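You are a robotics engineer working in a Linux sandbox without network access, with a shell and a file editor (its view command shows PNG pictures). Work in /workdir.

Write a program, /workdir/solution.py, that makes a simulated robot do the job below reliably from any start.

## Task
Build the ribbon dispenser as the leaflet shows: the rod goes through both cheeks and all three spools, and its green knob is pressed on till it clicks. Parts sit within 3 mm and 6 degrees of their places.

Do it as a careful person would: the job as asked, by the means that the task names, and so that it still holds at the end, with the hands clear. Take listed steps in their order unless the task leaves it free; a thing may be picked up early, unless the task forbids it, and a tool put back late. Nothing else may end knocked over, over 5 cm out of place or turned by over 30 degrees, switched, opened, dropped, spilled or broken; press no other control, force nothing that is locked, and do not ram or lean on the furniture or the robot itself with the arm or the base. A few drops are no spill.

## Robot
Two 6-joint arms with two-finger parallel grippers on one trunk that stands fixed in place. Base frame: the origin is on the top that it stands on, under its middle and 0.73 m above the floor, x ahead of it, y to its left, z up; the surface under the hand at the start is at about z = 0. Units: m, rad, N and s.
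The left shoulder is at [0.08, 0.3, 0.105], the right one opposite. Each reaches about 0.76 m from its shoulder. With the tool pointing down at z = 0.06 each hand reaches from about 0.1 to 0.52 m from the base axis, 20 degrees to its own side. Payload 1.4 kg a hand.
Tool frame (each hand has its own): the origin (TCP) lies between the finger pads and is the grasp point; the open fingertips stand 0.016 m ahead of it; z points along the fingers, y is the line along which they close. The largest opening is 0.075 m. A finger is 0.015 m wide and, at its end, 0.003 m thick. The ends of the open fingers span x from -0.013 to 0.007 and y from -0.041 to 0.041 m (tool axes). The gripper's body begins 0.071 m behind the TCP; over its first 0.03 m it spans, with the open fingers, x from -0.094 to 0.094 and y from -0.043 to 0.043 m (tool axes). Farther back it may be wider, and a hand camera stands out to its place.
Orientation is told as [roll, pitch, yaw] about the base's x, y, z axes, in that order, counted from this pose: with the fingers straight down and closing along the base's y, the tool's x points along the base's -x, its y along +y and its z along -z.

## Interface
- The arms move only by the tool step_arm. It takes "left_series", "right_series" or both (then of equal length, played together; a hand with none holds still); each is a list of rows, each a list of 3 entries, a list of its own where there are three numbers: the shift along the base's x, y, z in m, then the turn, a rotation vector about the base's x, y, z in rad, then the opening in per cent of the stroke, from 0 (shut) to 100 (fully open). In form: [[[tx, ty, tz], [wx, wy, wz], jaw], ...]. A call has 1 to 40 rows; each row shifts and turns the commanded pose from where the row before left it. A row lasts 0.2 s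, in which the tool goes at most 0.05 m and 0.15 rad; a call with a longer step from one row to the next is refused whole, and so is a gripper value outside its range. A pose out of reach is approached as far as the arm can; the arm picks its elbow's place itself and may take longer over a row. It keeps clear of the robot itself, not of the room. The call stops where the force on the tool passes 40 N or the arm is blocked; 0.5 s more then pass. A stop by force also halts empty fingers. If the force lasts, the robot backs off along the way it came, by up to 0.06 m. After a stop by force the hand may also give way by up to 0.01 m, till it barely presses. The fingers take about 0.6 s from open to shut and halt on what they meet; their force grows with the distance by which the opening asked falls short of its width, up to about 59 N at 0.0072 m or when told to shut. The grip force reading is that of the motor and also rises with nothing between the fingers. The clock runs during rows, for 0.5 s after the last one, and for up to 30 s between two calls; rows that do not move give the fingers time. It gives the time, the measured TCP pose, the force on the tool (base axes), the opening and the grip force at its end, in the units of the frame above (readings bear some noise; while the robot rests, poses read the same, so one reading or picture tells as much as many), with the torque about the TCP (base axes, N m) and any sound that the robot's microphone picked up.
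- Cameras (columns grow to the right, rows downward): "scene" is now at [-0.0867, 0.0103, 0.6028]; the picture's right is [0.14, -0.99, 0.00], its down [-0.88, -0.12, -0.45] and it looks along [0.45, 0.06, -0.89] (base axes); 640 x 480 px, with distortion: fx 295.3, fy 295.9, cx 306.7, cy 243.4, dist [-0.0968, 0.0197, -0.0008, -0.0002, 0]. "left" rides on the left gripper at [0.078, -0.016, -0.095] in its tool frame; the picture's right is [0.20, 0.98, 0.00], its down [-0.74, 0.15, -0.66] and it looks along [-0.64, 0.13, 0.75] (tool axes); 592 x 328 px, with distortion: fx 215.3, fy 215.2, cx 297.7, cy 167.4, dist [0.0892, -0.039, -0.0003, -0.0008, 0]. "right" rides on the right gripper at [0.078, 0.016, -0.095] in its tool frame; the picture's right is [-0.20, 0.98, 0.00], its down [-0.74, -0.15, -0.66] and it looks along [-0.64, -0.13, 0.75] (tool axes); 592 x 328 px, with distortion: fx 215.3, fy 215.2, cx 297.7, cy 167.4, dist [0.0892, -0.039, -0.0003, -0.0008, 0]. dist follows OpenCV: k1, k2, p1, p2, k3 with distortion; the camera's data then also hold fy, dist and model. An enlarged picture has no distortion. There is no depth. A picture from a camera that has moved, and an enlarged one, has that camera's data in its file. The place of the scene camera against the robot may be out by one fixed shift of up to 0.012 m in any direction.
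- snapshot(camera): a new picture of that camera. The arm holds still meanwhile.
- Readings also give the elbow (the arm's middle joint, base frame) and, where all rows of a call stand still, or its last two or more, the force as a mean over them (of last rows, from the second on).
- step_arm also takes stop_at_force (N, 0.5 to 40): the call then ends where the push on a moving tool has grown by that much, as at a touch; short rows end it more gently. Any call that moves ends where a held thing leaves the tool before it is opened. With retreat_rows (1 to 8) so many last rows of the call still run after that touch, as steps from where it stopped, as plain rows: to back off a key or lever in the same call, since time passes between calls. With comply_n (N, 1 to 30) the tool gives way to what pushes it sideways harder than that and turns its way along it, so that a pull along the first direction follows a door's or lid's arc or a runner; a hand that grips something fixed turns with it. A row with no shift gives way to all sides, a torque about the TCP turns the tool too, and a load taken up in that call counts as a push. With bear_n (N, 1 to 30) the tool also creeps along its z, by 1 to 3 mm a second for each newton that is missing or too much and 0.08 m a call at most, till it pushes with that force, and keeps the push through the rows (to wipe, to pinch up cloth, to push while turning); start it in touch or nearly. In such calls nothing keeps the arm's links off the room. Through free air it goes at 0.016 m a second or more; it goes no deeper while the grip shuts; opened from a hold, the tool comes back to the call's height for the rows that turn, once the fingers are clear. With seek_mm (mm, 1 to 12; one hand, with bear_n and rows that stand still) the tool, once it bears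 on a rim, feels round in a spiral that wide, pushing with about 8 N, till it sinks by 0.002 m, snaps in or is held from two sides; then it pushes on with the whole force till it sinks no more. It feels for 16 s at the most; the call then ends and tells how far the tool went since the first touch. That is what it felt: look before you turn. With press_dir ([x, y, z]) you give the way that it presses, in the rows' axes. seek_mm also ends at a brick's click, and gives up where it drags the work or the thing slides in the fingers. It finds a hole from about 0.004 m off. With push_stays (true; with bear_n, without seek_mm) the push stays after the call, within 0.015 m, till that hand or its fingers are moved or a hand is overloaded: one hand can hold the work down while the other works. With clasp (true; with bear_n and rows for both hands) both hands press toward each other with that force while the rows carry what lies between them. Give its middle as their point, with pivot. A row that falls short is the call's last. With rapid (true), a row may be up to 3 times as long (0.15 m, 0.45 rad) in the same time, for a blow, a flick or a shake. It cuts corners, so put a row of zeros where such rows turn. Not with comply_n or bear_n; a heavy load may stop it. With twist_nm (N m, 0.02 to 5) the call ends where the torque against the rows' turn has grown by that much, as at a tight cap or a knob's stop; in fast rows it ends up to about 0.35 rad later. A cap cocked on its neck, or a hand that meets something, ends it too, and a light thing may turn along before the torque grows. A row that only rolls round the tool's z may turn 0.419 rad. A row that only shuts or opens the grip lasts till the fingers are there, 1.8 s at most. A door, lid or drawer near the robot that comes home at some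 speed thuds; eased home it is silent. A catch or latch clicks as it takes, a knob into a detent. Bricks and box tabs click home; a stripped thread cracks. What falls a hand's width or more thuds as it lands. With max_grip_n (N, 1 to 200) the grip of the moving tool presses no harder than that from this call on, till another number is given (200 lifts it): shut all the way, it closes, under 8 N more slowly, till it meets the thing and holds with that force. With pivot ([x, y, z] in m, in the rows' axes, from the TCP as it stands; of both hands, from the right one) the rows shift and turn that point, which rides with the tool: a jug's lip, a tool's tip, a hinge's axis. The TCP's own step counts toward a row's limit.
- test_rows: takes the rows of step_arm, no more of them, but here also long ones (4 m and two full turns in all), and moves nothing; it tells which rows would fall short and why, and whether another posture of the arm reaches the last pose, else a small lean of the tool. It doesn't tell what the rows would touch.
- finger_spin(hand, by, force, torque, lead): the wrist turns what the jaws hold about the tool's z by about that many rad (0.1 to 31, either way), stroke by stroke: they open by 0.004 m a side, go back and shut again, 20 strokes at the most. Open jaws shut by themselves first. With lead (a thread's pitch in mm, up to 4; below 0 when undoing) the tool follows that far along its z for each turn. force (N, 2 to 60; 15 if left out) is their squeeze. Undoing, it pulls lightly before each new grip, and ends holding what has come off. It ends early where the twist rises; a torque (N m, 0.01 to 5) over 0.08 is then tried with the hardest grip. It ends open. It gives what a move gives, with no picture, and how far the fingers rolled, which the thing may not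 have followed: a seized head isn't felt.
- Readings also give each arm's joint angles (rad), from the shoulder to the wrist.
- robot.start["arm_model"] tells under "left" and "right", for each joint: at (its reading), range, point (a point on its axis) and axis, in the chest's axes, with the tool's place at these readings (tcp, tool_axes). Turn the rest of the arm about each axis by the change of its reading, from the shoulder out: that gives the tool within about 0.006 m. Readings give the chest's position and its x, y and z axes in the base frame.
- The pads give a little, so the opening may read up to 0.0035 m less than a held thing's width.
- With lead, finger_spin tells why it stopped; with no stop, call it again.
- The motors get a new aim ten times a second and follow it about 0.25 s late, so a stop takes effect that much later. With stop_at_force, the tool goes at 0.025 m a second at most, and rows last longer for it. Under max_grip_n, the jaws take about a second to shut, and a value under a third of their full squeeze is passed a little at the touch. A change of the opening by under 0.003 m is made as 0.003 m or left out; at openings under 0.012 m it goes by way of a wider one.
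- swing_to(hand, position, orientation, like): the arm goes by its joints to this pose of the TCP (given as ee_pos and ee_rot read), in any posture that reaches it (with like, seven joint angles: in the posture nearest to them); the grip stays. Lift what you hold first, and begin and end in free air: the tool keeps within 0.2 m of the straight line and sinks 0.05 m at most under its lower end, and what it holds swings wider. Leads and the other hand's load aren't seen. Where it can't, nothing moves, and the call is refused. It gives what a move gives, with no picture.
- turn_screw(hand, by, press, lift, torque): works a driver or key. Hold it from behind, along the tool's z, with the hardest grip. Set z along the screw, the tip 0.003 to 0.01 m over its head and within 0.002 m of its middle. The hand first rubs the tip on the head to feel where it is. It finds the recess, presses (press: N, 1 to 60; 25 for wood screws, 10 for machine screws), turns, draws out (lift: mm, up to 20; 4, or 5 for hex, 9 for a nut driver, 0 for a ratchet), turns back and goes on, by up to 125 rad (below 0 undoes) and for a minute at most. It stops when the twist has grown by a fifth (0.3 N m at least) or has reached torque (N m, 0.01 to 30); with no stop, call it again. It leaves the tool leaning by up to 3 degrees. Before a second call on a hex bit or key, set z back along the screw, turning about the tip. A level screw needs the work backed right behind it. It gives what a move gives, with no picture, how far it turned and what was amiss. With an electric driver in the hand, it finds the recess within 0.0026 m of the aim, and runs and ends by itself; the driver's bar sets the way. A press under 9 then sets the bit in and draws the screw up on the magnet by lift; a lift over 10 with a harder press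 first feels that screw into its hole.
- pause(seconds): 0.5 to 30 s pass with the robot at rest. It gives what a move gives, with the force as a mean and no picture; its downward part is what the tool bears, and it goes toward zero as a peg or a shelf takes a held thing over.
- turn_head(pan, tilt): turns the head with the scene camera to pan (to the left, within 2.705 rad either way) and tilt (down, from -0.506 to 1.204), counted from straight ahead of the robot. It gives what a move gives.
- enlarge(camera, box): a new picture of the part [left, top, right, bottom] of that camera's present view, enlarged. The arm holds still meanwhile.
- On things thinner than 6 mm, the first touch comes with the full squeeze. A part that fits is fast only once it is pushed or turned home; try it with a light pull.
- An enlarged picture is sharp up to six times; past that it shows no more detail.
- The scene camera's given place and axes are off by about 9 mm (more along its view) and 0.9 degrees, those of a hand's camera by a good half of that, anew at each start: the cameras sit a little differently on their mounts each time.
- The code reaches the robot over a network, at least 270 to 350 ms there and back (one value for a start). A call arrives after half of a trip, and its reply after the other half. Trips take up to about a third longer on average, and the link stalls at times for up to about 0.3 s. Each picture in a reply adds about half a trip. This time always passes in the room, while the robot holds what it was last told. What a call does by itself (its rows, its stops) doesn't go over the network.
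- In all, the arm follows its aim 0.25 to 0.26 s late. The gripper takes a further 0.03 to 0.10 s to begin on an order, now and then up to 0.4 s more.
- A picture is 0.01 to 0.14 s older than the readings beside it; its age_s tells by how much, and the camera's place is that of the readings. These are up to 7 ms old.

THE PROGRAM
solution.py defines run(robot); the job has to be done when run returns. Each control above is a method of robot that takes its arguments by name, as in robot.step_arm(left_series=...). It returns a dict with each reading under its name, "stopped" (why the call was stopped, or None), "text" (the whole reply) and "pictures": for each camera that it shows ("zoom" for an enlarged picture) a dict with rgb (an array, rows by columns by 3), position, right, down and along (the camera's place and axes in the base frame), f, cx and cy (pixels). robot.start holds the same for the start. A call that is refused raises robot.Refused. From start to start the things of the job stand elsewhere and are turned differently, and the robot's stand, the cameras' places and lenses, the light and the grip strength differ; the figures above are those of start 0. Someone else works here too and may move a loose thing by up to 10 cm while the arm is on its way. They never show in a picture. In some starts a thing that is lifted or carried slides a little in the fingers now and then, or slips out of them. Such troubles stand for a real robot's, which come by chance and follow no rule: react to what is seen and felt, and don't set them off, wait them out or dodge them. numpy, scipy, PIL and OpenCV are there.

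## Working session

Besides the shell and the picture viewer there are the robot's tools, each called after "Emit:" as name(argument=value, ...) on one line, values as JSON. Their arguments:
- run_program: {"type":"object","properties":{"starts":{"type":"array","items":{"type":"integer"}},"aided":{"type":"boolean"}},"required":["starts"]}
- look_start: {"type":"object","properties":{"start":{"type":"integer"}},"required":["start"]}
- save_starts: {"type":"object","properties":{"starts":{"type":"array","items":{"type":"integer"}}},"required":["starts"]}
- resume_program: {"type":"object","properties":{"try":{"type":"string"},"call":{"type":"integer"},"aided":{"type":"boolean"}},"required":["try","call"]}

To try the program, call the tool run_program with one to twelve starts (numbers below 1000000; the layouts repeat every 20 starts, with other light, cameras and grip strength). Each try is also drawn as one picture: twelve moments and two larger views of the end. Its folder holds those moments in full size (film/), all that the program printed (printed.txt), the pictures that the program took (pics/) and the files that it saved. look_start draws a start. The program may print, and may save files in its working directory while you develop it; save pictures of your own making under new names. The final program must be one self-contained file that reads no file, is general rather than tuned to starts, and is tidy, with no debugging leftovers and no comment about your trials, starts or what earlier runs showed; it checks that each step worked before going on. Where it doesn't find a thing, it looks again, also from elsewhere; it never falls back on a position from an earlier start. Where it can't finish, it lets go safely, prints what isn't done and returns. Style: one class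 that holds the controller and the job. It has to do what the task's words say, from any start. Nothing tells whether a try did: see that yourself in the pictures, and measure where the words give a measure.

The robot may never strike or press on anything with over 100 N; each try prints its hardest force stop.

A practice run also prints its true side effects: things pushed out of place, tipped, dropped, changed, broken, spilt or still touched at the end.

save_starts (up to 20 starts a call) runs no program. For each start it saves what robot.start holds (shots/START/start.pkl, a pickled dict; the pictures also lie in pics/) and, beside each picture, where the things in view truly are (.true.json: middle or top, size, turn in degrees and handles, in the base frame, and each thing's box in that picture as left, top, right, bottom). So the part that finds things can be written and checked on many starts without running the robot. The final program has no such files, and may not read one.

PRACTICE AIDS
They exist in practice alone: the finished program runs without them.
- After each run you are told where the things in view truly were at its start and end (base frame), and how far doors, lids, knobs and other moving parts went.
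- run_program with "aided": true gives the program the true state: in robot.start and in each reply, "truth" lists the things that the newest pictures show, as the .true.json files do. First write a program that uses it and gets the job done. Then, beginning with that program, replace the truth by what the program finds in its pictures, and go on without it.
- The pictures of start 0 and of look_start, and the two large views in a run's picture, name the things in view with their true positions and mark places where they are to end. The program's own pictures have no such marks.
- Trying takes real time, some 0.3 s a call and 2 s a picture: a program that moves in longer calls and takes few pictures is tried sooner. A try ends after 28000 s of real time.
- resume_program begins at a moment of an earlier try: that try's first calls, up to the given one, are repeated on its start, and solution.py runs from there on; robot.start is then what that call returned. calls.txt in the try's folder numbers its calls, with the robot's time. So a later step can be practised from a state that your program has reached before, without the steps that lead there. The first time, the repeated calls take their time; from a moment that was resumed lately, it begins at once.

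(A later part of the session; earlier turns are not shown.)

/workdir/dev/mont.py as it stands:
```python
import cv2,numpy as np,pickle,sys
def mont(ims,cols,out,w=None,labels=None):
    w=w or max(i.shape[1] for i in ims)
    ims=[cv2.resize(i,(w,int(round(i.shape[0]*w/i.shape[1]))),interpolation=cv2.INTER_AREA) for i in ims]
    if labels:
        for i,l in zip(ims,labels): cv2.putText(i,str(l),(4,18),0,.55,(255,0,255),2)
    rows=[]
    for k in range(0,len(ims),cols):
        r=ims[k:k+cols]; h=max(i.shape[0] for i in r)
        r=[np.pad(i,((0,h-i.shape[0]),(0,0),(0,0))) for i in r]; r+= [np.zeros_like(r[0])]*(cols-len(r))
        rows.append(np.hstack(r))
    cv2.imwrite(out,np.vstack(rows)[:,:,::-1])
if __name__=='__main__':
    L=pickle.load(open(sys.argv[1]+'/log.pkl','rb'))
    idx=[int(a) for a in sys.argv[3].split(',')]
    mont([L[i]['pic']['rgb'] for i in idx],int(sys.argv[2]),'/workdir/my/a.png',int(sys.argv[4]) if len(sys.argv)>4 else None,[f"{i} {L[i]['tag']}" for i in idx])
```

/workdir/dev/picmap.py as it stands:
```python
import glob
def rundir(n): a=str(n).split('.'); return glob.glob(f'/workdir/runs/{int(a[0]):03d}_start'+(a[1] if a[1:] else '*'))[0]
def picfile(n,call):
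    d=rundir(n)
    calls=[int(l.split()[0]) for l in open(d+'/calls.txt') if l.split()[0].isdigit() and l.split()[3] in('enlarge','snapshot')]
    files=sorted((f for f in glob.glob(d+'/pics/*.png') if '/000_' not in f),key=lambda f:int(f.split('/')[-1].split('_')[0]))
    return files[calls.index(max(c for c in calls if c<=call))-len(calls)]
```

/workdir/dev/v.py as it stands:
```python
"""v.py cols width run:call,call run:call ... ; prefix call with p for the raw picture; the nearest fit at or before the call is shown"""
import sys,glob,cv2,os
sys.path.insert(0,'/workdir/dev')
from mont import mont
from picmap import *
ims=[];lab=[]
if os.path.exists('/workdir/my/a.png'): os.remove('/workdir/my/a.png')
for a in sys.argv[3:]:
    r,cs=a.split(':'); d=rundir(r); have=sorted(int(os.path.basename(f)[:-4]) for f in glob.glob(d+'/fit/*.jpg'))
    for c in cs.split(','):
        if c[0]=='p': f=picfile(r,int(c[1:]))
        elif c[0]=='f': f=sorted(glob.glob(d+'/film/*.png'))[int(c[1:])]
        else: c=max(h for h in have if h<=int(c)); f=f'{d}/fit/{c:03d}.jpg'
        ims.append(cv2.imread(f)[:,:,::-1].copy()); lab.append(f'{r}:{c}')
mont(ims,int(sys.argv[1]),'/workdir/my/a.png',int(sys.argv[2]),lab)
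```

```bash
cd /workdir; cat my/lb_base.txt; grep -nE "TROUBLE|KNOB|PRESS|heard|STOP|CHECKPOINT" runs/042_start183/log.txt | sed -n '/knob/,$p' | cut -c1-200 | head -70
```

```text
35.100_1 knob q 0.85 [-2. -0.  0.] OK [291.  50.  11.] t 0 7s
35.100_2 rod q 0.42 [  9.  -6. -25.] BAD [205. -48.  48.] t 89 63s
35.100_3 rod q 0.38 [ 18.  -9. -30.] BAD [312. -86.  48.] t 90 94s
35.100_4 rod q 0.48 [ 11.  -5. -27.] BAD [216.   5.  48.] t 90 81s
35.100_5 rod q 0.43 [ 17.  -5. -30.] BAD [216.   6.  53.] t 90 73s
35.100_6 rod q 0.30 [ 15.  -7. -40.] BAD [218.   6.  58.] t 93 67s
35.101_0 cheek 2 q 0.46 [-16.  22.  29.] BAD [214. -15.  39.] t 90 10s
35.103_1 knob q 0.74 [-1.  0.  0.] OK [383. 225.  12.] t 90 5s
35.105_1 knob q 0.87 [-1. -0.  0.] OK [317. -39.  12.] t 90 7s
35.106_1 rod q 0.34 [-12.   5.   2.] BAD [ 427. -200.   26.] t 84 48s
35.107_0 cheek 1 q 0.41 [  1. -27.  15.] BAD [145. 128.  32.] t 59 11s
35.109_1 rod q 0.83 [-1.  0.  1.] OK [ 368. -126.   11.] t 91 45s
35.110_0 cheek 1 q 0.86 [-2.  0.  1.] OK [165. 142.   4.] t 90 10s
35.113_0 cheek 2 q 0.77 [-1.  1. -0.] OK [268.  79.  47.] t 0 15s
35.115_0 cheek 2 q 0.89 [-2. -0.  0.] OK [279. 317.   4.] t 90 9s
35.115_1 cheek 2 q 0.31 [-3.  5.  4.] OK [252. 351.   4.] t 90 10s
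35.119_1 knob q 0.59 [-1.  0.  0.] OK [271.  21.  12.] t 90 7s
39.161_0 cheek 1 q 0.74 [-1. -1.  1.] OK [295. 114.   4.] t 90 17s
39.161_4 cheek 2 q 0.92 [-2. -0.  1.] OK [195. 296.   4.] t 90 8s
39.165_1 cheek 2 q 0.45 [-5. -1.  1.] OK [234. 158.  15.] t 96 9s
39.169_0 cheek 1 q 0.75 [-2. -0.  1.] OK [230. 135.  19.] t 90 12s
39.169_1 cheek 2 q 0.87 [-2. -0. -0.] OK [163. 146.  15.] t 102 9s
40.160_0 cheek 1 q 0.68 [-2.  0. -0.] OK [226. 125.  16.] t 71 12s
40.160_1 cheek 2 q 0.33 [ -1. -14.  22.] BAD [30. 65. 11.] t 101 10s
40.162_0 cheek 1 q 0.82 [-2.  0.  2.] OK [ 50. 117.   4.] t 90 13s
40.163_0 cheek 1 q 0.66 [-1. -0.  1.] OK [192. 169.  19.] t 90 10s
40.163_1 cheek 2 q 0.73 [-2. -0.  0.] OK [182. 217.  19.] t 90 9s
40.163_2 cheek 2 q 0.81 [-1. -0. -0.] OK [177. 231.  16.] t 109 12s
40.164_0 cheek 1 q 0.62 [-1.  1. -0.] OK [252. 156.  47.] t 0 11s
40.166_0 cheek 1 q 0.83 [-1.  0. -0.] OK [255. 177.  47.] t 0 12s
40.166_1 cheek 2 q 0.90 [-2.  0.  1.] OK [152. 143.   4.] t 90 8s
40.167_0 cheek 1 q 0.05 [-14.   9.   3.] BAD [132. 127.  47.] t 0 12s
40.168_0 cheek 1 q 0.76 [-1. -0. -0.] OK [223. 121.  15.] t 96 11s
40.168_1 cheek 2 q 0.93 [-1.  0.  1.] OK [ 91. -28.  25.] t 103 8s
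40.170_0 cheek 1 q 0.82 [-0. -0. -0.] OK [229. 148.  47.] t 0 10s
40.170_1 cheek 2 q 0.73 [-1. -0.  1.] OK [273. 156.  19.] t 90 14s
40.171_0 cheek 1 q 0.45 [  6. -11.   3.] BAD [250. 278.  47.] t 0 12s
40.171_1 cheek 2 q 0.84 [-1. -1.  1.] OK [330. 226.  13.] t 72 13s
40.172_1 cheek 2 q 0.52 [-1. -0.  0.] OK [161. 351.   4.] t 90 8s
555:[319 526] CHECKPOINT knob
594:[345 582] CHECKPOINT both held
603:[348 584] KNOB [-82.65   0.55  -0.15] [-94.46   4.97   7.3 ] [-0.31  2.16] [222.4   23.52]
616:[353 592] KNOB [-82.63   0.65  -0.11] [-87.72  -0.18   0.02] [-0.13 -0.06] [222.45  23.54]
625:[357 599] KNOB [-82.63   0.65  -0.11] [-80.14   0.4   -0.48] [ 0.4  -0.83] [222.45  23.54]
634:[360 602] KNOB [-82.19   0.54  -0.18] [-95.17  -0.21  -0.08] [ 0.17 -0.09] [222.4   23.52]
647:[365 609] KNOB [-82.29   0.69  -0.14] [-87.48  -0.33  -0.13] [ 0.01 -0.48] [222.36  23.48]
656:[369 616] KNOB [-82.29   0.69  -0.14] [-76.84  -0.05   0.13] [ 0.16 -0.06] [222.36  23.48]
658:[370 618] PRESS 2.0 (0.4 -1.4 0.6 | -0.2 -0.1 -0.0) (-0.2 1.0 0.3 | 0.1 0.0 0.1)
660:[371 619] PRESS 4.0 (0.3 -0.5 0.8 | -0.0 -0.2 0.0) (0.0 1.4 0.5 | 0.3 -0.0 0.1)
662:[372 621] PRESS 6.0 (0.5 0.0 1.1 | -0.0 -0.3 -0.0) (0.2 1.5 0.5 | 0.4 -0.0 0.2)
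664:[373 622] PRESS 8.0 (0.4 -0.4 1.2 | -0.0 -0.3 -0.1) (0.2 1.9 0.8 | 0.5 -0.0 0.2)
666:[374 624] PRESS 10.0 (0.4 -0.6 1.5 | -0.1 -0.3 -0.3) (0.2 2.4 0.9 | 0.5 -0.1 0.1)
668:[375 625] PRESS 12.0 (0.4 -0.4 1.8 | -0.2 -0.2 -0.1) (0.3 2.9 1.0 | 0.6 -0.1 0.2)
670:[376 627] PRESS 14.0 (0.2 -0.4 1.6 | -0.2 -0.2 -0.0) (0.3 3.1 1.4 | 0.6 -0.1 0.1)
672:[377 628] PRESS 16.0 (0.2 -0.4 1.9 | -0.3 -0.2 -0.0) (0.4 3.5 1.7 | 0.5 -0.1 0.2)
674:[378 630] PRESS 18.0 (0.4 -0.5 2.2 | -0.3 -0.3 -0.1) (0.6 4.0 1.9 | 0.5 -0.2 0.2)
676:[379 631] PRESS 20.0 (0.3 -0.4 2.4 | -0.2 -0.1 -0.1) (0.5 4.1 2.1 | 0.5 -0.2 0.2)
678:[380 633] PRESS 22.0 (0.3 -0.5 2.6 | -0.2 -0.2 -0.0) (0.6 4.5 2.2 | 0.5 -0.3 0.3)
680:[381 634] PRESS 24.0 (0.3 -0.5 2.7 | -0.4 -0.2 -0.1) (0.9 5.2 2.3 | 0.6 -0.3 0.3)
682:[382 636] PRESS 26.0 (0.6 -0.4 2.9 | -0.4 -0.2 -0.1) (0.9 5.5 2.5 | 0.6 -0.5 0.3)
684:[383 637] PRESS 28.0 (0.7 -0.4 3.1 | -0.2 -0.3 -0.2) (1.1 5.7 2.7 | 0.6 -0.5 0.3)
686:[384 638] PRESS 30.0 (0.7 -0.4 3.2 | -0.3 -0.3 -0.1) (1.1 5.9 2.9 | 0.6 -0.5 0.3)
688:[385 640] PRESS 26.0 (0.3 0.8 3.0 | 0.3 -0.3 -0.1) (0.6 5.3 2.6 | 0.2 -0.6 0.3)
690:[386 642] PRESS 22.0 (0.4 0.7 2.5 | 0.5 -0.3 -0.1) (0.5 4.4 2.1 | -0.1 -0.5 0.2)
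692:[387 644] PRESS 18.0 (0.2 0.7 2.1 | 0.6 -0.0 0.1) (0.1 3.6 1.4 | -0.4 -0.3 0.2)
694:[388 646] PRESS 14.0 (0.3 0.8 1.0 | 0.4 -0.1 0.3) (-0.2 2.6 0.8 | -0.6 -0.1 0.1)
696:[389 648] PRESS 10.0 (0.1 0.7 0.6 | 0.2 -0.0 0.2) (-0.5 1.7 0.3 | -0.8 -0.1 -0.1)
698:[390 650] PRESS 6.0 (0.7 0.7 -0.0 | 0.2 0.0 0.3) (-1.1 1.1 -0.3 | -0.9 0.3 -0.1)
700:[391 652] PRESS 2.0 (0.4 0.9 -0.4 | 0.2 0.1 0.2) (-1.2 0.2 -1.2 | -0.9 0.5 -0.2)
702:[392 653] PRESS 0 (0.4 0.4 -0.6 | -0.3 0.2 0.4) (-0.8 -0.5 -1.6 | -0.7 0.4 -0.4)
703:[392 653] TROUBLE RuntimeError('the knob does not click') 
704:[392 653] CHECKPOINT trouble
707:[395 662]   step 19  l [305.2  24.2 142.6] F[-1.4  1.2 -0.7] g22.6/52  STOP the arm can: row 11 (row 11: the arm would meet the other arm; short by 0.017 m and 0.017 rad)
708:[395 662] TROUBLE in put_back: the left hand did not get to its place
710:[397 664]   step 11  l [305.1  24.2 142.6] F[-0.7  1.3 -0.7] g22.6/52  STOP the arm can: row 2 (row 2: the arm would meet the other arm; short by 0.017 m and 0.017 rad)
711:[397 664] TROUBLE in put_back: the left hand did not get to its place
713:[399 666]   step 1  l [305.5  22.9 143.3] F[-0.1  0.7  0. ] g30.7/0  heard: thud
745:[419 684] CHECKPOINT knob
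833:[506 820] CHECKPOINT both held
842:[509 823] KNOB [-82.47   0.15  -0.37] [-94.55   3.6    8.42] [-0.06 -1.37] [222.69  23.42]
855:[514 830] KNOB [-82.5    0.15  -0.38] [-87.36  -0.6    1.38] [-0.09  0.05] [222.75  23.43]
864:[518 837] KNOB [-82.5    0.15  -0.38] [-77.79  -0.13  -0.27] [ 0.24 -0.3 ] [222.75  23.43]
866:[519 839] PRESS 2.0 (0.0 -1.0 0.7 | -0.0 0.1 0.2) (-0.7 1.3 0.2 | 0.2 -0.0 0.1)
868:[520 840] PRESS 4.0 (0.3 -0.5 0.8 | 0.0 0.2 -0.1) (-0.3 1.5 0.5 | 0.4 -0.1 0.2)
870:[521 842] PRESS 6.0 (0.3 -0.4 1.0 | 0.0 0.1 0.2) (-0.6 2.0 0.8 | 0.4 -0.0 0.3)
872:[522 843] PRESS 8.0 (0.3 -0.5 1.1 | -0.1 0.2 0.0) (-0.5 2.3 1.0 | 0.5 -0.1 0.2)
874:[523 844] PRESS 10.0 (0.3 -0.5 1.5 | -0.2 0.1 -0.0) (-0.3 2.8 1.0 | 0.6 -0.2 0.2)
876:[524 846] PRESS 12.0 (0.3 -0.4 1.5 | -0.2 0.0 -0.1) (-0.1 3.2 1.3 | 0.4 -0.1 0.2)
878:[525 848] PRESS 14.0 (0.3 -0.4 1.8 | 0.1 -0.4 -0.1) (0.0 3.6 1.7 | 0.5 0.0 0.3)
880:[526 849] PRESS 16.0 (0.7 -0.5 2.1 | 0.0 -0.4 -0.1) (0.1 3.9 1.9 | 0.5 -0.1 0.3)
882:[527 851] PRESS 18.0 (0.6 -0.3 2.2 | -0.2 -0.3 -0.0) (0.3 4.4 2.2 | 0.4 -0.3 0.3)
884:[528 852] PRESS 20.0 (0.4 -0.3 2.3 | -0.2 -0.4 -0.1) (0.5 5.2 2.6 | 0.4 -0.3 0.3)
886:[529 854] PRESS 22.0 (0.5 -0.5 2.5 | -0.2 -0.4 -0.1) (0.5 5.5 2.8 | 0.4 -0.5 0.2)
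888:[530 855] PRESS 24.0 (0.7 -0.4 2.7 | -0.3 -0.4 -0.1) (0.5 5.8 2.7 | 0.5 -0.5 0.4)
890:[531 856] PRESS 26.0 (0.8 -0.4 2.8 | -0.4 -0.4 -0.0) (0.6 6.3 2.8 | 0.5 -0.6 0.3)
892:[532 858] PRESS 28.0 (0.9 -0.6 2.9 | -0.4 -0.6 -0.1) (0.8 6.8 3.2 | 0.4 -0.5 0.3)
894:[533 859] PRESS 30.0 (0.8 -0.4 3.3 | -0.5 -0.5 -0.1) (0.9 7.3 3.4 | 0.5 -0.6 0.3)
896:[534 861] PRESS 26.0 (0.7 0.6 2.9 | 0.1 -0.3 -0.0) (0.5 6.4 3.1 | 0.1 -0.6 0.3)
898:[535 863] PRESS 22.0 (0.8 0.7 2.5 | 0.3 -0.3 0.1) (0.3 5.4 2.3 | -0.2 -0.4 0.2)
900:[536 865] PRESS 18.0 (0.5 0.6 2.0 | 0.5 -0.3 0.1) (0.0 4.6 2.0 | -0.6 -0.1 0.2)
902:[537 867] PRESS 14.0 (0.6 0.6 1.4 | 0.5 -0.3 0.2) (-0.2 3.9 1.3 | -0.8 -0.1 0.0)
904:[538 869] PRESS 10.0 (0.5 0.8 1.0 | 0.2 0.0 0.3) (-0.2 3.0 0.8 | -0.8 0.2 -0.0)
906:[539 871] PRESS 6.0 (0.7 0.7 0.4 | 0.3 0.1 0.3) (-0.4 2.2 0.2 | -0.8 0.6 -0.2)
908:[540 873] PRESS 2.0 (0.5 0.8 -0.0 | 0.2 0.0 0.4) (-0.9 1.4 -0.5 | -0.8 0.6 -0.2)
910:[541 874] PRESS 0 (0.5 0.4 -0.3 | 0.1 0.2 0.3) (-0.0 0.1 -1.0 | -0.5 0.7 -0.5)
911:[541 874] TROUBLE RuntimeError('the knob does not click') 
912:[541 874] CHECKPOINT trouble
915:[544 882]   step 20  l [299.9  15.5 139. ] F[-0.5  0.4 -0.4] g22.9/52  STOP the arm can: row 11 (row 11: the arm would meet the other arm; short by 0.019 m and 0.017 rad)
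916:[544 882] TROUBLE in put_back: the left hand did not get to its place
```

```bash
cd /workdir && for s in 180 181 182 183 184 185 186 187 188 189; do echo "== $s"; python3 - <<EOF
import re
L=open('runs/042_start$s/log.txt').read().split('\n')
out=[];tot=0
for i,l in enumerate(L):
    if ' KNOB ' in l:
        m=re.findall(r'\[([^\]]*)\]',l); a=list(map(float,m[1].split())); b=list(map(float,m[2].split()))
        d=b[0]-a[0]
        if d>-2: out.append('depth %.1f (%.1f %.1f) tip %.1f;'%(d,b[1]-a[1],b[2]-a[2],a[0])); tot=0
    if ' PRESS ' in l:
        m=re.findall(r'\(([^|]*)\|',l); f=float(l.split('PRESS')[1].split()[0]); a=list(map(float,m[0].split())); b=list(map(float,m[1].split()))
        tot+=a[1]
        if 'heard' in L[i-1] or f==30: out.append('F %d left %.1f right %.1f z %.1f %.1f %s;'%(f,tot,b[1],a[2],b[2],L[i-1].split('heard')[-1][:12] if 'heard' in L[i-1] else 'NONE'))
    if 'grasp knob' in l or 'grasp rod' in l: out.append('\n  '+l[:70])
print(' '.join(out))
EOF
done
```

```text
== 180

  [228 407]    grasp rod (0.3 0.3 0.4 | 0.1 0.0 0.0) 0.0 
  [256 456]    grasp rod (-0.2 0.2 0.3 | -0.2 -0.0 0.1) 0.0 
  [381 627]    grasp knob (0.7 -4.1 3.3 | -1.2 -0.4 0.0) -8.259893887303 
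  [392 654]    grasp rod (1.0 1.3 1.3 | 0.2 -0.3 -0.2) 0.0 depth 5.6 (0.5 0.2) tip -82.6; F 14 left -7.5 right 3.3 z 0.6 1.3 : snap;
== 181

  [205 385]    grasp rod (0.3 0.3 0.3 | 0.1 -0.1 0.1) 0.0 
  [329 544]    grasp knob (1.0 -1.9 3.0 | -0.4 -0.3 0.0) -6.966297035114 
  [340 569]    grasp rod (1.0 -0.2 0.6 | -0.1 -0.2 -0.4) 0.0 depth 6.7 (-0.6 0.2) tip -82.2; F 10 left -5.9 right 1.4 z 0.9 0.7 : snap;
== 182

  [205 392]    grasp rod (-0.4 -0.4 -0.2 | 0.1 0.1 -0.1) 0.0 
  [324 552]    grasp knob (1.9 -1.1 3.8 | -0.5 -0.2 -0.0) -6.33106466277 
  [335 578]    grasp rod (2.6 0.3 0.8 | -0.2 -0.4 -0.3) 0.0 depth 4.8 (-0.3 0.2) tip -82.0; F 14 left -8.2 right 2.9 z 1.4 1.8 : snap;
== 183

  [210 392]    grasp rod (0.4 0.5 -0.0 | -0.3 -0.1 0.1) 0.0 
  [331 552]    grasp knob (2.5 -4.5 5.0 | -1.4 -0.5 0.0) -6.104142537501 
  [343 578]    grasp rod (1.4 2.0 0.4 | 0.6 -0.3 -0.2) -1.60695926144565 depth 2.5 (-0.2 -0.4) tip -82.6; depth 5.5 (-0.7 0.3) tip -82.3; F 30 left -7.2 right 5.9 z 3.2 2.9 NONE; 
  [464 735]    grasp knob (1.1 -2.4 0.4 | -0.1 -0.3 0.0) -2.277819717621 
  [493 792]    grasp knob (3.5 -5.1 0.8 | -1.3 -0.8 0.0) -9.574142701124 
  [504 817]    grasp rod (-0.1 -0.1 0.4 | 0.0 -0.2 -0.2) 0.0 depth 4.7 (-0.3 0.1) tip -82.5; F 30 left -7.1 right 7.3 z 3.3 3.4 NONE; 
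  [582 947]    grasp knob (1.9 -1.3 1.3 | -0.6 -0.2 0.1) -1.726335911161 
  [615 1008]    grasp knob (1.6 -0.4 -0.2 | -0.4 -0.0 0.1) -2.3583054108 
  [626 1029]    grasp rod (0.8 -0.7 0.1 | 0.1 -0.1 0.0) 0.0 depth 6.0 (0.0 0.7) tip -82.4; F 10 left -6.1 right 2.0 z 1.4 0.9 : snap;
== 184

  [233 416]    grasp rod (-0.1 0.4 0.7 | 0.1 -0.2 -0.0) 0.0 
  [256 462]    grasp rod (-0.9 1.3 0.2 | 0.1 -0.1 0.2) 0.0 
  [406 646]    grasp knob (1.3 1.9 3.6 | 0.1 -0.1 -0.2) -8.8299418499644 
  [439 704]    grasp knob (0.7 -0.1 0.5 | -0.1 -0.1 0.1) -1.364442188439 
  [451 729]    grasp rod (0.7 1.1 0.0 | 0.5 -0.4 -0.1) -3.91251776990502 depth 5.8 (-0.6 0.1) tip -82.8; F 8 left -7.9 right 1.1 z 0.8 1.2 : snap;
== 185

  [258 452]    grasp rod (-0.3 1.2 -0.0 | 0.1 -0.2 0.3) 0.0 
  [285 500]    grasp rod (-0.5 0.3 -1.0 | -0.2 -0.0 0.1) 0.0 
  [408 664]    grasp knob (1.6 -3.7 6.9 | -1.9 -0.6 -0.2) -9.62103244060 
  [419 693]    grasp rod (0.9 0.7 0.9 | 0.3 -0.2 -0.0) 0.0 depth 1.8 (-1.8 -0.9) tip -82.5; depth 5.8 (-0.8 0.1) tip -82.0; F 10 left -7.2 right 1.9 z 1.1 0.7 : snap;
== 186

  [272 467]    grasp rod (-0.4 -0.0 0.9 | 0.2 -0.2 -0.1) 0.0 
  [300 514]    grasp rod (-0.6 0.5 0.3 | -0.1 -0.1 0.1) 0.0 
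  [423 669]    grasp knob (2.4 -3.8 6.2 | -1.4 -1.0 -0.1) -7.07531057700 
  [435 697]    grasp rod (0.9 0.5 0.6 | 0.3 -0.2 0.2) -1.538954449003336 depth 5.1 (0.1 0.3) tip -80.7; F 12 left -5.7 right 4.0 z 1.3 1.8 : snap;
== 187

  [228 380]    grasp rod (-0.2 -0.0 -0.1 | 0.0 0.2 0.3) 0.0 
  [254 424]    grasp rod (-0.7 -0.6 0.7 | 0.2 0.0 0.1) 0.0 
  [376 578]    grasp knob (0.5 1.2 1.0 | -0.2 0.0 0.0) -3.93313893405327 
  [401 621]    grasp knob (0.6 -3.5 4.0 | -1.4 -0.2 0.1) -9.365692093522 
  [412 649]    grasp rod (0.1 0.5 0.0 | 0.0 0.0 0.1) 0.0 depth 6.1 (-0.3 0.5) tip -82.3; F 12 left -7.7 right 2.8 z 0.8 1.6 : snap;
== 188

  [205 375]    grasp rod (1.3 0.4 0.2 | -0.1 -0.1 -0.1) 0.0 
  [328 536]    grasp knob (2.0 -3.1 4.5 | -1.0 -0.7 0.0) -6.983401260481 
  [339 562]    grasp rod (1.3 1.5 0.5 | 0.2 -0.3 -0.0) 0.0 depth 5.0 (-0.3 0.2) tip -82.5; F 10 left -7.2 right 2.3 z 1.4 0.9 : snap;
== 189

  [216 407]    grasp rod (1.2 -0.8 1.3 | -0.1 -0.3 0.1) 0.0 
  [339 571]    grasp knob (2.5 -2.0 4.0 | -1.0 -0.6 0.2) -6.668128424766 
  [351 596]    grasp rod (1.3 2.1 1.3 | 0.5 -0.3 0.3) -2.156011235766073 depth 4.6 (-0.4 0.6) tip -82.5; F 8 left -7.9 right 1.5 z 0.5 0.6 : snap;
```

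```bash
cd /workdir && sed -n 555,657p runs/042_start183/log.txt | grep -vE "lock|sag" | cut -c1-230; sed -n 657,686p runs/042_start183/log.txt | grep step | cut -c1-200
```

```text
[319 526] CHECKPOINT knob
[321 526] carry knob left 0.6110272988491139 grip 0 0.046
[322 538]   step 25  l [ 325.  -102.8   77.3] F[ 0.9 -0.9  1.1] g74.9/0 
[323 540]   step 6  l [ 323.8 -103.2   74. ] F[0.6 0.1 0. ] g74.9/0 
[325 540]   fit s324,l325 rod rest:96,84(-0.7 0.4 -0.0 y0.1) knob:-,93(-0.5 -1.2 -0.2)
[325 540]    hand left (-7.2 -0.9 -3.7 | 0.6 0.3 -0.4) error (-10.3 3.9 3.2 | -1.0 2.6 4.9) [0.948, 0.49, 1.466, 0.656, 1.323, -0.478] 7.6
[326 544]   step 8  l [ 331.  -102.6   37.3] F[-2.   1.9 -0.2] g47.6/0 
[327 544]   fit l327 rod rest:76(-0.3 0.2 -0.0 y0.1) knob:86(-0.2 -1.5 -0.0)
[327 544]    hand left (-0.7 0.2 0.1 | 0.1 0.0 -0.1) error (-10.9 4.0 3.4 | -1.1 2.7 4.7) [0.934, 0.518, 1.583, 0.49, 1.321, -0.475] 3.7
[328 547]   step 6  l [ 331.2 -102.5   34.3] F[-0.4  0.8  0.3] g47.6/0 
[329 549]   step 1  l [ 331.  -102.6   34.3] F[0.5 0.1 0.2] g27.0/0 
[330 550]   step 4  l [ 333.  -104.6   33.5] F[ 1.8 -1.5  0.8] g27.0/0 
[331 552]   step 3  l [ 334.2 -107.    32.8] F[0.2 0.1 2.9] g27.0/0 
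[331 552]    grasp knob (2.5 -4.5 5.0 | -1.4 -0.5 0.0) -6.104142537501361
[332 553]   step 1 {'max_grip_n': 200} l [ 333.6 -107.8   33.1] F[-0.1 -0.5  1.3] g22.6/52 
[333 555]   step 7  l [ 334.3 -107.4   50.4] F[ 3.1 -3.7  0.8] g22.6/52 
[334 560]   step 18  l [235.7 139.9  67. ] F[-0.7  0.4  2. ] g22.6/52 
[336 566]   step 24  r [226.2 -58.1 105.5] F[1.3 0.9 1.3] g74.9/0 
[337 568]   step 6  r [226.1 -57.6 105.1] F[-0.8  0.1 -0.6] g74.9/0 
[339 568]   fit s338,r339 base:84,97(-0.7 0.5 -0.5 y0.1) rod:68,78(-0.4 0.2 -0.3) c1:91,57(-0.8 -0.4 0.1 y0.2) c2:87,89(-0.5 -0.5 0.0 y0.1) red:65,49(-0.9 -0.1 -0.1) yellow:87,39(-0.8 -0.2 -0.0) blue:88,91(-0.7 -0.8 0.3)
[339 568]    hand right (-1.7 1.1 -3.3 | -0.7 -0.6 -0.2) error (-2.4 -2.2 -1.0 | -0.0 -0.1 -0.8) [0.838, -0.23, 2.164, 0.717, 1.176, -0.654] 6.8
[340 573]   step 9  r [226.2 -60.1  58.6] F[ 0.3 -0.1  0.8] g46.0/0 
[341 573]   fit r341 base:97(-0.6 0.6 -0.5 y0.0) rod:71(-0.3 0.8 -0.3) c1:-(-0.6 -0.4 0.1 y0.0) c2:71(-0.5 -0.6 0.1 y0.0) red:53(-0.5 -0.4 -0.1) yellow:64(-0.6 -0.4 -0.1) blue:39(-0.7 -0.4 0.3)
[341 573]    hand right (-0.2 -0.2 0.4 | 0.0 0.0 0.1) error (-2.6 -2.4 -0.5 | 0.0 -0.0 -0.8) [0.822, -0.185, 2.316, 0.534, 1.159, -0.667] 3.9
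[342 576]   step 6  r [226.3 -59.2  57. ] F[0.9 0.7 0.5] g46.0/0 
[343 578]   step 1  r [226.6 -59.6  55.8] F[0.7 0.1 0. ] g46.0/0 
[343 578]    grasp rod (1.4 2.0 0.4 | 0.6 -0.3 -0.2) -1.606959261445655
[344 579]   step 1 {'max_grip_n': 200} r [226.2 -59.9  55.5] F[-1.  -0.9 -0.1] g22.6/52 
[345 582]   step 7  r [225.3 -57.5  55.6] F[ 0.2 -0.4 -0.1] g22.6/52 
[345 582] CHECKPOINT both held
[346 584]   step 8  l [235.1 125.3  63.7] F[-0.9 -0.7  0.1] g22.6/52 
[348 584]   fit s347,l348 base:90,94(-0.6 0.5 -0.5 y0.2) rod:51,-(-1.1 0.2 -1.2) c1:94,87(-0.8 -0.3 0.1 y0.5) c2:83,-(-1.4 -0.2 -0.9 y-0.3 t3) red:61,69(-0.9 -0.1 -0.1) yellow:86,92(-0.8 -0.1 0.0) blue:88,67(-0.6 -0.8 0.0) knob:15
[348 584]    hand left (2.7 0.9 6.6 | -0.8 -0.8 0.3) error (-10.0 4.9 5.0 | -1.2 2.0 4.9) [0.574, -0.326, 2.386, 0.716, 1.045, -0.99] 8.0
[348 584] KNOB [-82.65   0.55  -0.15] [-94.46   4.97   7.3 ] [-0.31  2.16] [222.4   23.52]
[349 589]   step 2  l [230.5 121.5  58.4] F[1.5 0.1 0.9] g22.6/52 
[350 590]   step 1  l [230.3 119.9  57.9] F[-0.4  0.6  0. ] g22.6/53 
[351 592]   step 1  l [229.3 117.8  56.8] F[ 0.2  1.  -0.8] g22.6/52 
[353 592]   fit s352,l353 base:83,96(-0.6 0.5 -0.5 y0.2) rod:57,-(-1.0 0.2 -1.1) c1:91,75(-0.8 -0.3 0.1 y0.5) c2:65,-(-1.3 -0.2 -0.9 y-0.3 t3) red:65,30(-0.9 -0.1 -0.1) yellow:84,84(-0.7 -0.1 -0.0) blue:88,67(-0.4 -0.8 0.1) knob:1
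[353 592]    hand left (0.6 0.2 -0.0 | 0.1 0.2 0.1) error (-9.2 5.1 5.1 | -1.1 2.1 5.1) [0.641, -0.304, 2.389, 0.688, 1.096, -0.927] 3.1
[353 592] KNOB [-82.63   0.65  -0.11] [-87.72  -0.18   0.02] [-0.13 -0.06] [222.45  23.54]
[354 596]   step 1  l [228.6 115.5  56.8] F[-0.4  0.9 -0.3] g22.6/52 
[355 597]   step 1  l [229.2 112.4  57.4] F[-1.9  2.7 -0.7] g22.6/52 
[356 598]   step 1  l [229.3 110.9  56.1] F[ 0.1  1.5 -0.6] g22.6/52 
[357 599]   step 1  l [229.6 110.   56.3] F[-0.6  3.3  2.3] g22.6/52 
[357 599] KNOB [-82.63   0.65  -0.11] [-80.14   0.4   -0.48] [ 0.4  -0.83] [222.45  23.54]
[358 602]   step 9  l [230.1 125.8  56.8] F[ 0.  -0.9  0.1] g22.6/52 
[360 602]   fit s359,l360 base:87,97(-0.6 0.5 -0.5 y0.2) rod:78,-(-0.8 -0.3 -0.0 t91) c1:94,85(-0.8 -0.3 0.1 y0.4) c2:73,-(-1.3 -0.2 -0.9 y-0.3 t2) red:63,47(-0.9 -0.1 -0.0) yellow:84,79(-0.8 -0.1 -0.0) blue:88,70(-0.5 -0.8 0.1) k
[360 602]    hand left (-1.0 -0.7 -0.0 | -0.0 0.0 -0.2) error (-10.3 4.3 4.9 | -1.2 2.0 5.0) [0.616, -0.323, 2.402, 0.703, 1.096, -0.949] 3.0
[360 602] KNOB [-82.19   0.54  -0.18] [-95.17  -0.21  -0.08] [ 0.17 -0.09] [222.4   23.52]
[361 606]   step 1  l [229.2 123.5  56.8] F[-1.4  2.4 -1.5] g22.6/52 
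[362 608]   step 1  l [229.5 120.8  56.7] F[-0.4  1.  -0.5] g22.6/53 
[363 609]   step 1  l [229.7 117.3  56.7] F[0.6 1.4 0.2] g22.6/52 
[365 609]   fit s364,l365 base:86,93(-0.6 0.5 -0.5 y0.2) rod:73,-(-0.7 -0.2 0.0 t91) c1:86,83(-0.9 -0.5 0.3 y0.4) c2:72,-(-1.3 -0.3 -0.9 y-0.3 t2) red:64,34(-1.0 -0.2 -0.0) yellow:86,82(-0.8 -0.2 -0.0) blue:88,71(-0.5 -0.9 0.0) kn
[365 609]    hand left (0.3 0.8 0.1 | 0.1 -0.1 0.3) error (-10.0 5.2 5.2 | -1.1 1.9 5.2) [0.648, -0.3, 2.386, 0.688, 1.103, -0.922] 3.0
[365 609] KNOB [-82.29   0.69  -0.14] [-87.48  -0.33  -0.13] [ 0.01 -0.48] [222.36  23.48]
[366 613]   step 1  l [230.  114.3  57.1] F[-1.4  0.1  0.2] g22.6/52 
[367 614]   step 1  l [229.9 112.3  56.3] F[-1.   1.   0.8] g22.6/52 
[368 615]   step 1  l [230.5 110.   56.8] F[-0.8  1.1 -0.9] g22.6/52 
[369 616]   step 1  l [229.9 106.7  56.6] F[ 0.1  1.  -0.2] g22.6/52 
[369 616] KNOB [-82.29   0.69  -0.14] [-76.84  -0.05   0.13] [ 0.16 -0.06] [222.36  23.48]
[370 618]   step 3  l [230.3 105.3  57.2] F[0.4 2.  0.3] g22.6/52 r [224.8 -56.8  55.8] F[ 0.5 -3.   0.5] g22.6/52 
[370 618]   step 3  l [230.3 105.3  57.2] F[0.4 2.  0.3] g22.6/52 r [224.8 -56.8  55.8] F[ 0.5 -3.   0.5] g22.6/52 
[371 619]   step 3  l [230.2 104.8  57.4] F[1.9 4.7 1.6] g22.6/52 r [225.  -56.4  56. ] F[ 1.4 -3.3 -0.2] g22.6/52 
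[372 621]   step 3  l [230.4 104.8  57.7] F[0.4 6.3 2.5] g22.6/52 r [225.2 -56.3  56. ] F[ 0.5 -6.  -0.2] g22.6/52 
[373 622]   step 3  l [230.3 104.4  57.8] F[0.1 9.3 1. ] g22.6/52 r [225.2 -55.9  56.3] F[-0.7 -9.  -0.3] g22.6/52 
[374 624]   step 3  l [230.3 103.8  58.1] F[ 0.8 11.   2.8] g22.6/52 r [225.2 -55.4  56.4] F[ -1.5 -10.8  -1.5] g22.6/52 
[375 625]   step 3  l [230.3 103.4  58.3] F[-1.4 14.5  1.3] g22.6/52 r [225.3 -54.9  56.5] F[  0.6 -13.5   0.8] g22.6/52 
[376 627]   step 3  l [230.1 103.   58.1] F[ 0.5 17.1  1.7] g22.6/52 r [225.3 -54.7  56.9] F[ -0.1 -15.9   0.7] g22.6/52 
[377 628]   step 3  l [230.1 102.6  58.4] F[-1.2 20.   1.1] g22.6/52 r [225.4 -54.3  57.2] F[ -0.8 -17.6   0.3] g22.6/52 
[378 630]   step 3  l [230.3 102.1  58.7] F[-2.5 23.8  3.9] g22.6/52 r [225.6 -53.8  57.4] F[ -1.1 -24.7   0.6] g22.6/52 
[379 631]   step 3  l [230.2 101.7  58.9] F[-2.  25.1  5.2] g22.6/52 r [225.5 -53.7  57.6] F[ -3.1 -24.   -2.9] g22.6/52 
[380 633]   step 3  l [230.2 101.2  59.1] F[ 0.1 26.7  4.8] g22.6/52 r [225.6 -53.3  57.7] F[  0.7 -25.    1.1] g22.6/51 
[381 634]   step 3  l [230.2 100.7  59.2] F[-0.5 29.9  5.6] g22.6/52 r [225.9 -52.6  57.8] F[ -0.8 -27.2   1.3] g22.6/52 
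[382 636]   step 3  l [230.5 100.3  59.4] F[-1.  31.6  4.7] g22.6/52 r [225.9 -52.3  58. ] F[  1.1 -28.4   1.5] g22.6/52 
[383 637]   step 3  l [230.6  99.9  59.6] F[-0.5 33.3  6.3] g22.6/52 r [226.1 -52.1  58.2] F[ -1.9 -30.5   0.7] g22.6/53 
[384 638]   step 3  l [230.6  99.5  59.6] F[-0.5 37.1  8.4] g22.6/52 r [226.1 -51.9  58.4] F[ -1.2 -32.7  -0.6] g22.6/52 
```

```bash
cd /workdir && grep -h "grasp knob" runs/03[3-5]*/log.txt | cut -c1-70 | head -40; grep -n "def pick" -A26 bak/src_run034/g_control.py; sed -n 1,83p src/e_arms.py
```

```text
422:    def pick(self, name, carry):
423-        """Takes hold of a part. A grip counts as less easy each time it is tried, so that others get their turn."""
424-        thing, hand, grip = self.things[name], self.hands[carry.hand], carry.grip
425-        root, above = lineage(thing)[-1], 6 * MM * (name == "knob")
426-        landmark = min([root] + [self.things[board] for board in BOARDS], key=lambda other: np.linalg.norm(
427-            twist_to(root.local, other.local)[:3]) + 0.16 * (other.name not in BOARDS))
428-
429-        def aim():
430-            return where(thing) @ carry.turn @ grip.pose
431-
432-        hand.opening, grip.cost = STROKE, grip.cost + 0.4
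433-        self.go(carry.hand, self.route(carry.hand, raised(aim(), HOVER + 0.015)), 0.04)
434-        self.settle(carry.hand, raised(aim(), HOVER + 0.015))
435-        self.look(["scene", carry.hand], landmark, *[thing] * (thing is not landmark))
436-        hand.opening = carry.opening
437-        self.go(carry.hand, [raised(aim(), HOVER), raised(aim(), above)], 0.006)
438-        self.look([carry.hand], root)
439-        self.go(carry.hand, [raised(aim(), above)], 0.006, shake=0.009)
440-        if above:
441-            self.set_fingers(carry.hand, grip.width + 3 * MM)
442-            self.go(carry.hand, [aim()], 0.002, shake=0.004)
443-        self.set_fingers(carry.hand, 0, max_grip_n=200 if name in ("rod", "knob") else 40)
444-        if abs(self.gap(carry.hand) - grip.width + MM) > 4 * MM:
445-            raise RuntimeError(f"the fingers missed the {name}")
446-        hand.load, hand.grip, hand.source = thing, grip, (thing.parent, thing.local @ carry.turn)
447-        held = inverse(hand.local) @ where(thing) @ carry.turn
448-        held = frame(axes=turn_between((held @ grip.pose)[:3, 1], Y)) @ held


# ---------------------------------------------------------------- arms

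HANDS = ("left", "right")
CAMERAS = ("scene", *HANDS)
JOINTS = [0, 1, 3, 4, 5, 6]
STROKE = 0.075
STIFFNESS = np.array([80, 80, 80, 10, 10, 10])     # of the joints, N m / rad


def other_hand(hand):
    return HANDS[hand == "left"]


def tool_axes(yaw, tilt):
    """Fingers down, then leant away from the hand's camera by tilt, then turned about the vertical (degrees)."""
    return rot(Z * yaw * DEG) @ rot(-Y * tilt * DEG) @ DOWN


def arm_model(model, chest):
    return SimpleNamespace(rest=np.array(model["at"])[JOINTS], limits=np.array(model["range"])[JOINTS],
                           points=np.array(model["point"])[JOINTS] + chest, axes=unit(np.array(model["axis"])[JOINTS]),
                           tool=frame(np.array(model["tcp"]) + chest, rot(rotvec(np.array(model["tool_axes"]).T))))


def forward(arm, angles):
    """Tool poses, Jacobians and joint places for rows of joint angles."""
    moved = np.tile(np.eye(4), (len(angles), 1, 1))
    points, axes = [], []
    for point, axis, turn in zip(arm.points, arm.axes, (angles - arm.rest).T):
        points.append(moved[:, :3, :3] @ point + moved[:, :3, 3])
        axes.append(moved[:, :3, :3] @ axis)
        joint = np.tile(np.eye(4), (len(angles), 1, 1))
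        joint[:, :3, :3] = rot(turn[:, None] * axis)
        joint[:, :3, 3] = point - joint[:, :3, :3] @ point
        moved = moved @ joint
    tool, points, axes = moved @ arm.tool, np.stack(points, 1), np.stack(axes, 1)
    return tool, np.concatenate([np.cross(axes, tool[:, None, :3, 3] - points), axes], 2).transpose(0, 2, 1), points


def solve_arm(arm, poses):
    """Joint angles for tool poses, and how far each set stays inside its limits (below 0: out of reach)."""
    poses = np.reshape(poses, (-1, 4, 4))
    wrists = poses[:, :3, :3] @ apply(inverse(arm.tool), arm.points[4]) + poses[:, :3, 3]
    bearing = heading((wrists - arm.points[0]).T) - heading(arm.points[4] - arm.points[0])
    angles = np.tile(arm.rest, (len(poses), 1))
    angles[:, 0] += bearing * np.sign(arm.axes[0, 2])
    left_over = forward(arm, angles)[0][:, :3, :3].transpose(0, 2, 1) @ poses[:, :3, :3]
    roll = np.arctan2(left_over[:, 1, 0] - left_over[:, 0, 1], left_over[:, 0, 0] + left_over[:, 1, 1])
    angles[:, 5] += roll * np.sign(arm.axes[5] @ arm.tool[:3, 2])
    for _ in range(16):
        tool, jacobian, _ = forward(arm, angles)
        miss = np.c_[poses[:, :3, 3] - tool[:, :3, 3], rotvec(poses[:, :3, :3] @ tool[:, :3, :3].transpose(0, 2, 1))]
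        if np.abs(miss).max() < 1e-5:
            break
        across = jacobian.transpose(0, 2, 1)
        step = np.linalg.solve(across @ jacobian + 1e-5 * np.eye(6), across @ miss[..., None])[..., 0]
        angles += step * np.minimum(1, 0.4 / (np.abs(step).max(1, keepdims=True) + 1e-9))
    angles[:, 5] = wrap(angles[:, 5])
    margin = np.minimum(angles - arm.limits[:, 0], arm.limits[:, 1] - angles).min(1)
    margin = np.min([margin, angles[:, 2] - 0.38, angles[:, 1] + 0.78], 0)
    return angles, np.where(np.abs(miss).max(1) < 1e-3, margin, -1.0)


def arm_shape(arm, angles):
    """Shoulder, upper arm and forearm in the world's frame."""
    points = forward(arm, angles[None])[2][0] / MM
    points = [points[0] * [1, 1, 0], *points[1:5]]
    ball = 34 * np.vstack([np.eye(3), -np.eye(3)]) @ rot(Z * (heading(points[3] - points[0]) + np.pi / 4)).T
    return union(*[solid(np.vstack([a + ball, b + ball]), "other", False) for a, b in zip(points, points[1:])])


def clearance(points, scene):
    """How near any of these points comes to the table or to a thing."""
    nearest = points[:, 2].min()
    for thing in scene:
        local = apply(inverse(where(thing)), points)
        for part in thing.shape.solids:
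            near = local[np.linalg.norm(local - part.middle, axis=1) < part.radius + max(nearest, 0)]
            if len(near):
                nearest = min(nearest, (near @ part.planes[:, :3].T + part.planes[:, 3]).max(1).min())
    return nearest
```

```bash
cd /workdir && python3 dev/v.py 3 600 42.183:325,327,365,p365 42.185:404 42.187:p373 ; grep -n "fit l" runs/042_start185/log.txt | tail -3 | cut -c1-100; grep -n -B14 -A3 "missed the knob" runs/042_start187/log.txt | grep -v lock | cut -c1-200
```

```text
256:[172 318]   fit l172 spool rest:95(-0.4 0.5 -0.0 y0.2) yellow:59(-0.5 0.5 -0.2) blue:55(-0.5 0.4
307:[203 378]   fit l203 spool rest:96(-0.5 0.2 -0.0 y0.3) blue:65(-0.7 0.1 -0.0)
655:[404 656]   fit l404 rod rest:85(0.1 0.1 -0.0 y-0.4) knob:65(-0.4 -0.3 0.7)
595-[367 564]    hand left (0.1 -0.4 -7.6 | 0.8 0.1 -0.4) error (5.1 0.1 -7.4 | 0.9 -2.8 -3.9) [1.246, 0.983, 0.606, 1.03, 1.203, -0.48] 8.0
596-[368 568]   step 7  l [ 203.  -253.5   42. ] F[ 2.5 -5.4  1.2] g46.0/0 
598-[369 568]   fit l369 rod rest:75(0.1 -0.7 0.0 y0.4) knob:77(-0.7 -3.0 -0.7)
599-[369 568]    hand left (-0.7 -0.4 -0.9 | -0.0 -0.4 -0.1) error (4.2 0.3 -8.4 | 1.0 -3.3 -4.0) [1.246, 0.929, 0.874, 0.803, 1.204, -0.459] 3.8
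600-[370 571]   step 6  l [ 203.6 -252.6   40.8] F[-0.1 -2.2 -0.5] g46.0/0 
601-[371 573]   step 1  l [ 203.6 -251.7   41.5] F[-0.1 -0.8  0.3] g30.8/31 
602-[372 574]   step 2  l [ 203.5 -252.2   40.9] F[ 0.4 -1.6  1. ] g30.8/31 
603-[373 575]   step 1  l [ 203.5 -252.5   40.8] F[ 1.5 -2.9  2.3] g30.8/31 
604-[374 576]   step 1  l [ 203.6 -252.4   40.8] F[ 1.1 -3.3  2.1] g30.8/31 
605-[375 577]   step 1  l [ 203.6 -252.5   41. ] F[ 3.4 -6.3  3. ] g30.8/31 
606-[376 578]   step 1  l [ 204.1 -252.3   40. ] F[-0.2  2.2  0.6] g30.8/32 
607-[376 578]    grasp knob (0.5 1.2 1.0 | -0.2 0.0 0.0) -3.933138934053273
608-[377 580]   step 1 {'max_grip_n': 200} l [ 203.4 -252.5   40.5] F[ 1.2 -2.5  2. ] g30.8/54 
609:[377 580] TROUBLE RuntimeError('the fingers missed the knob') 
610-[377 580] CHECKPOINT trouble
611-[378 581]   step 2  l [ 203.2 -252.4   41. ] F[0.2 0.1 0.6] g30.8/54 
612-[379 582]   step 1  l [ 203.1 -251.8   38.9] F[-0.3 -2.2  0.5] g38.9/0 
```

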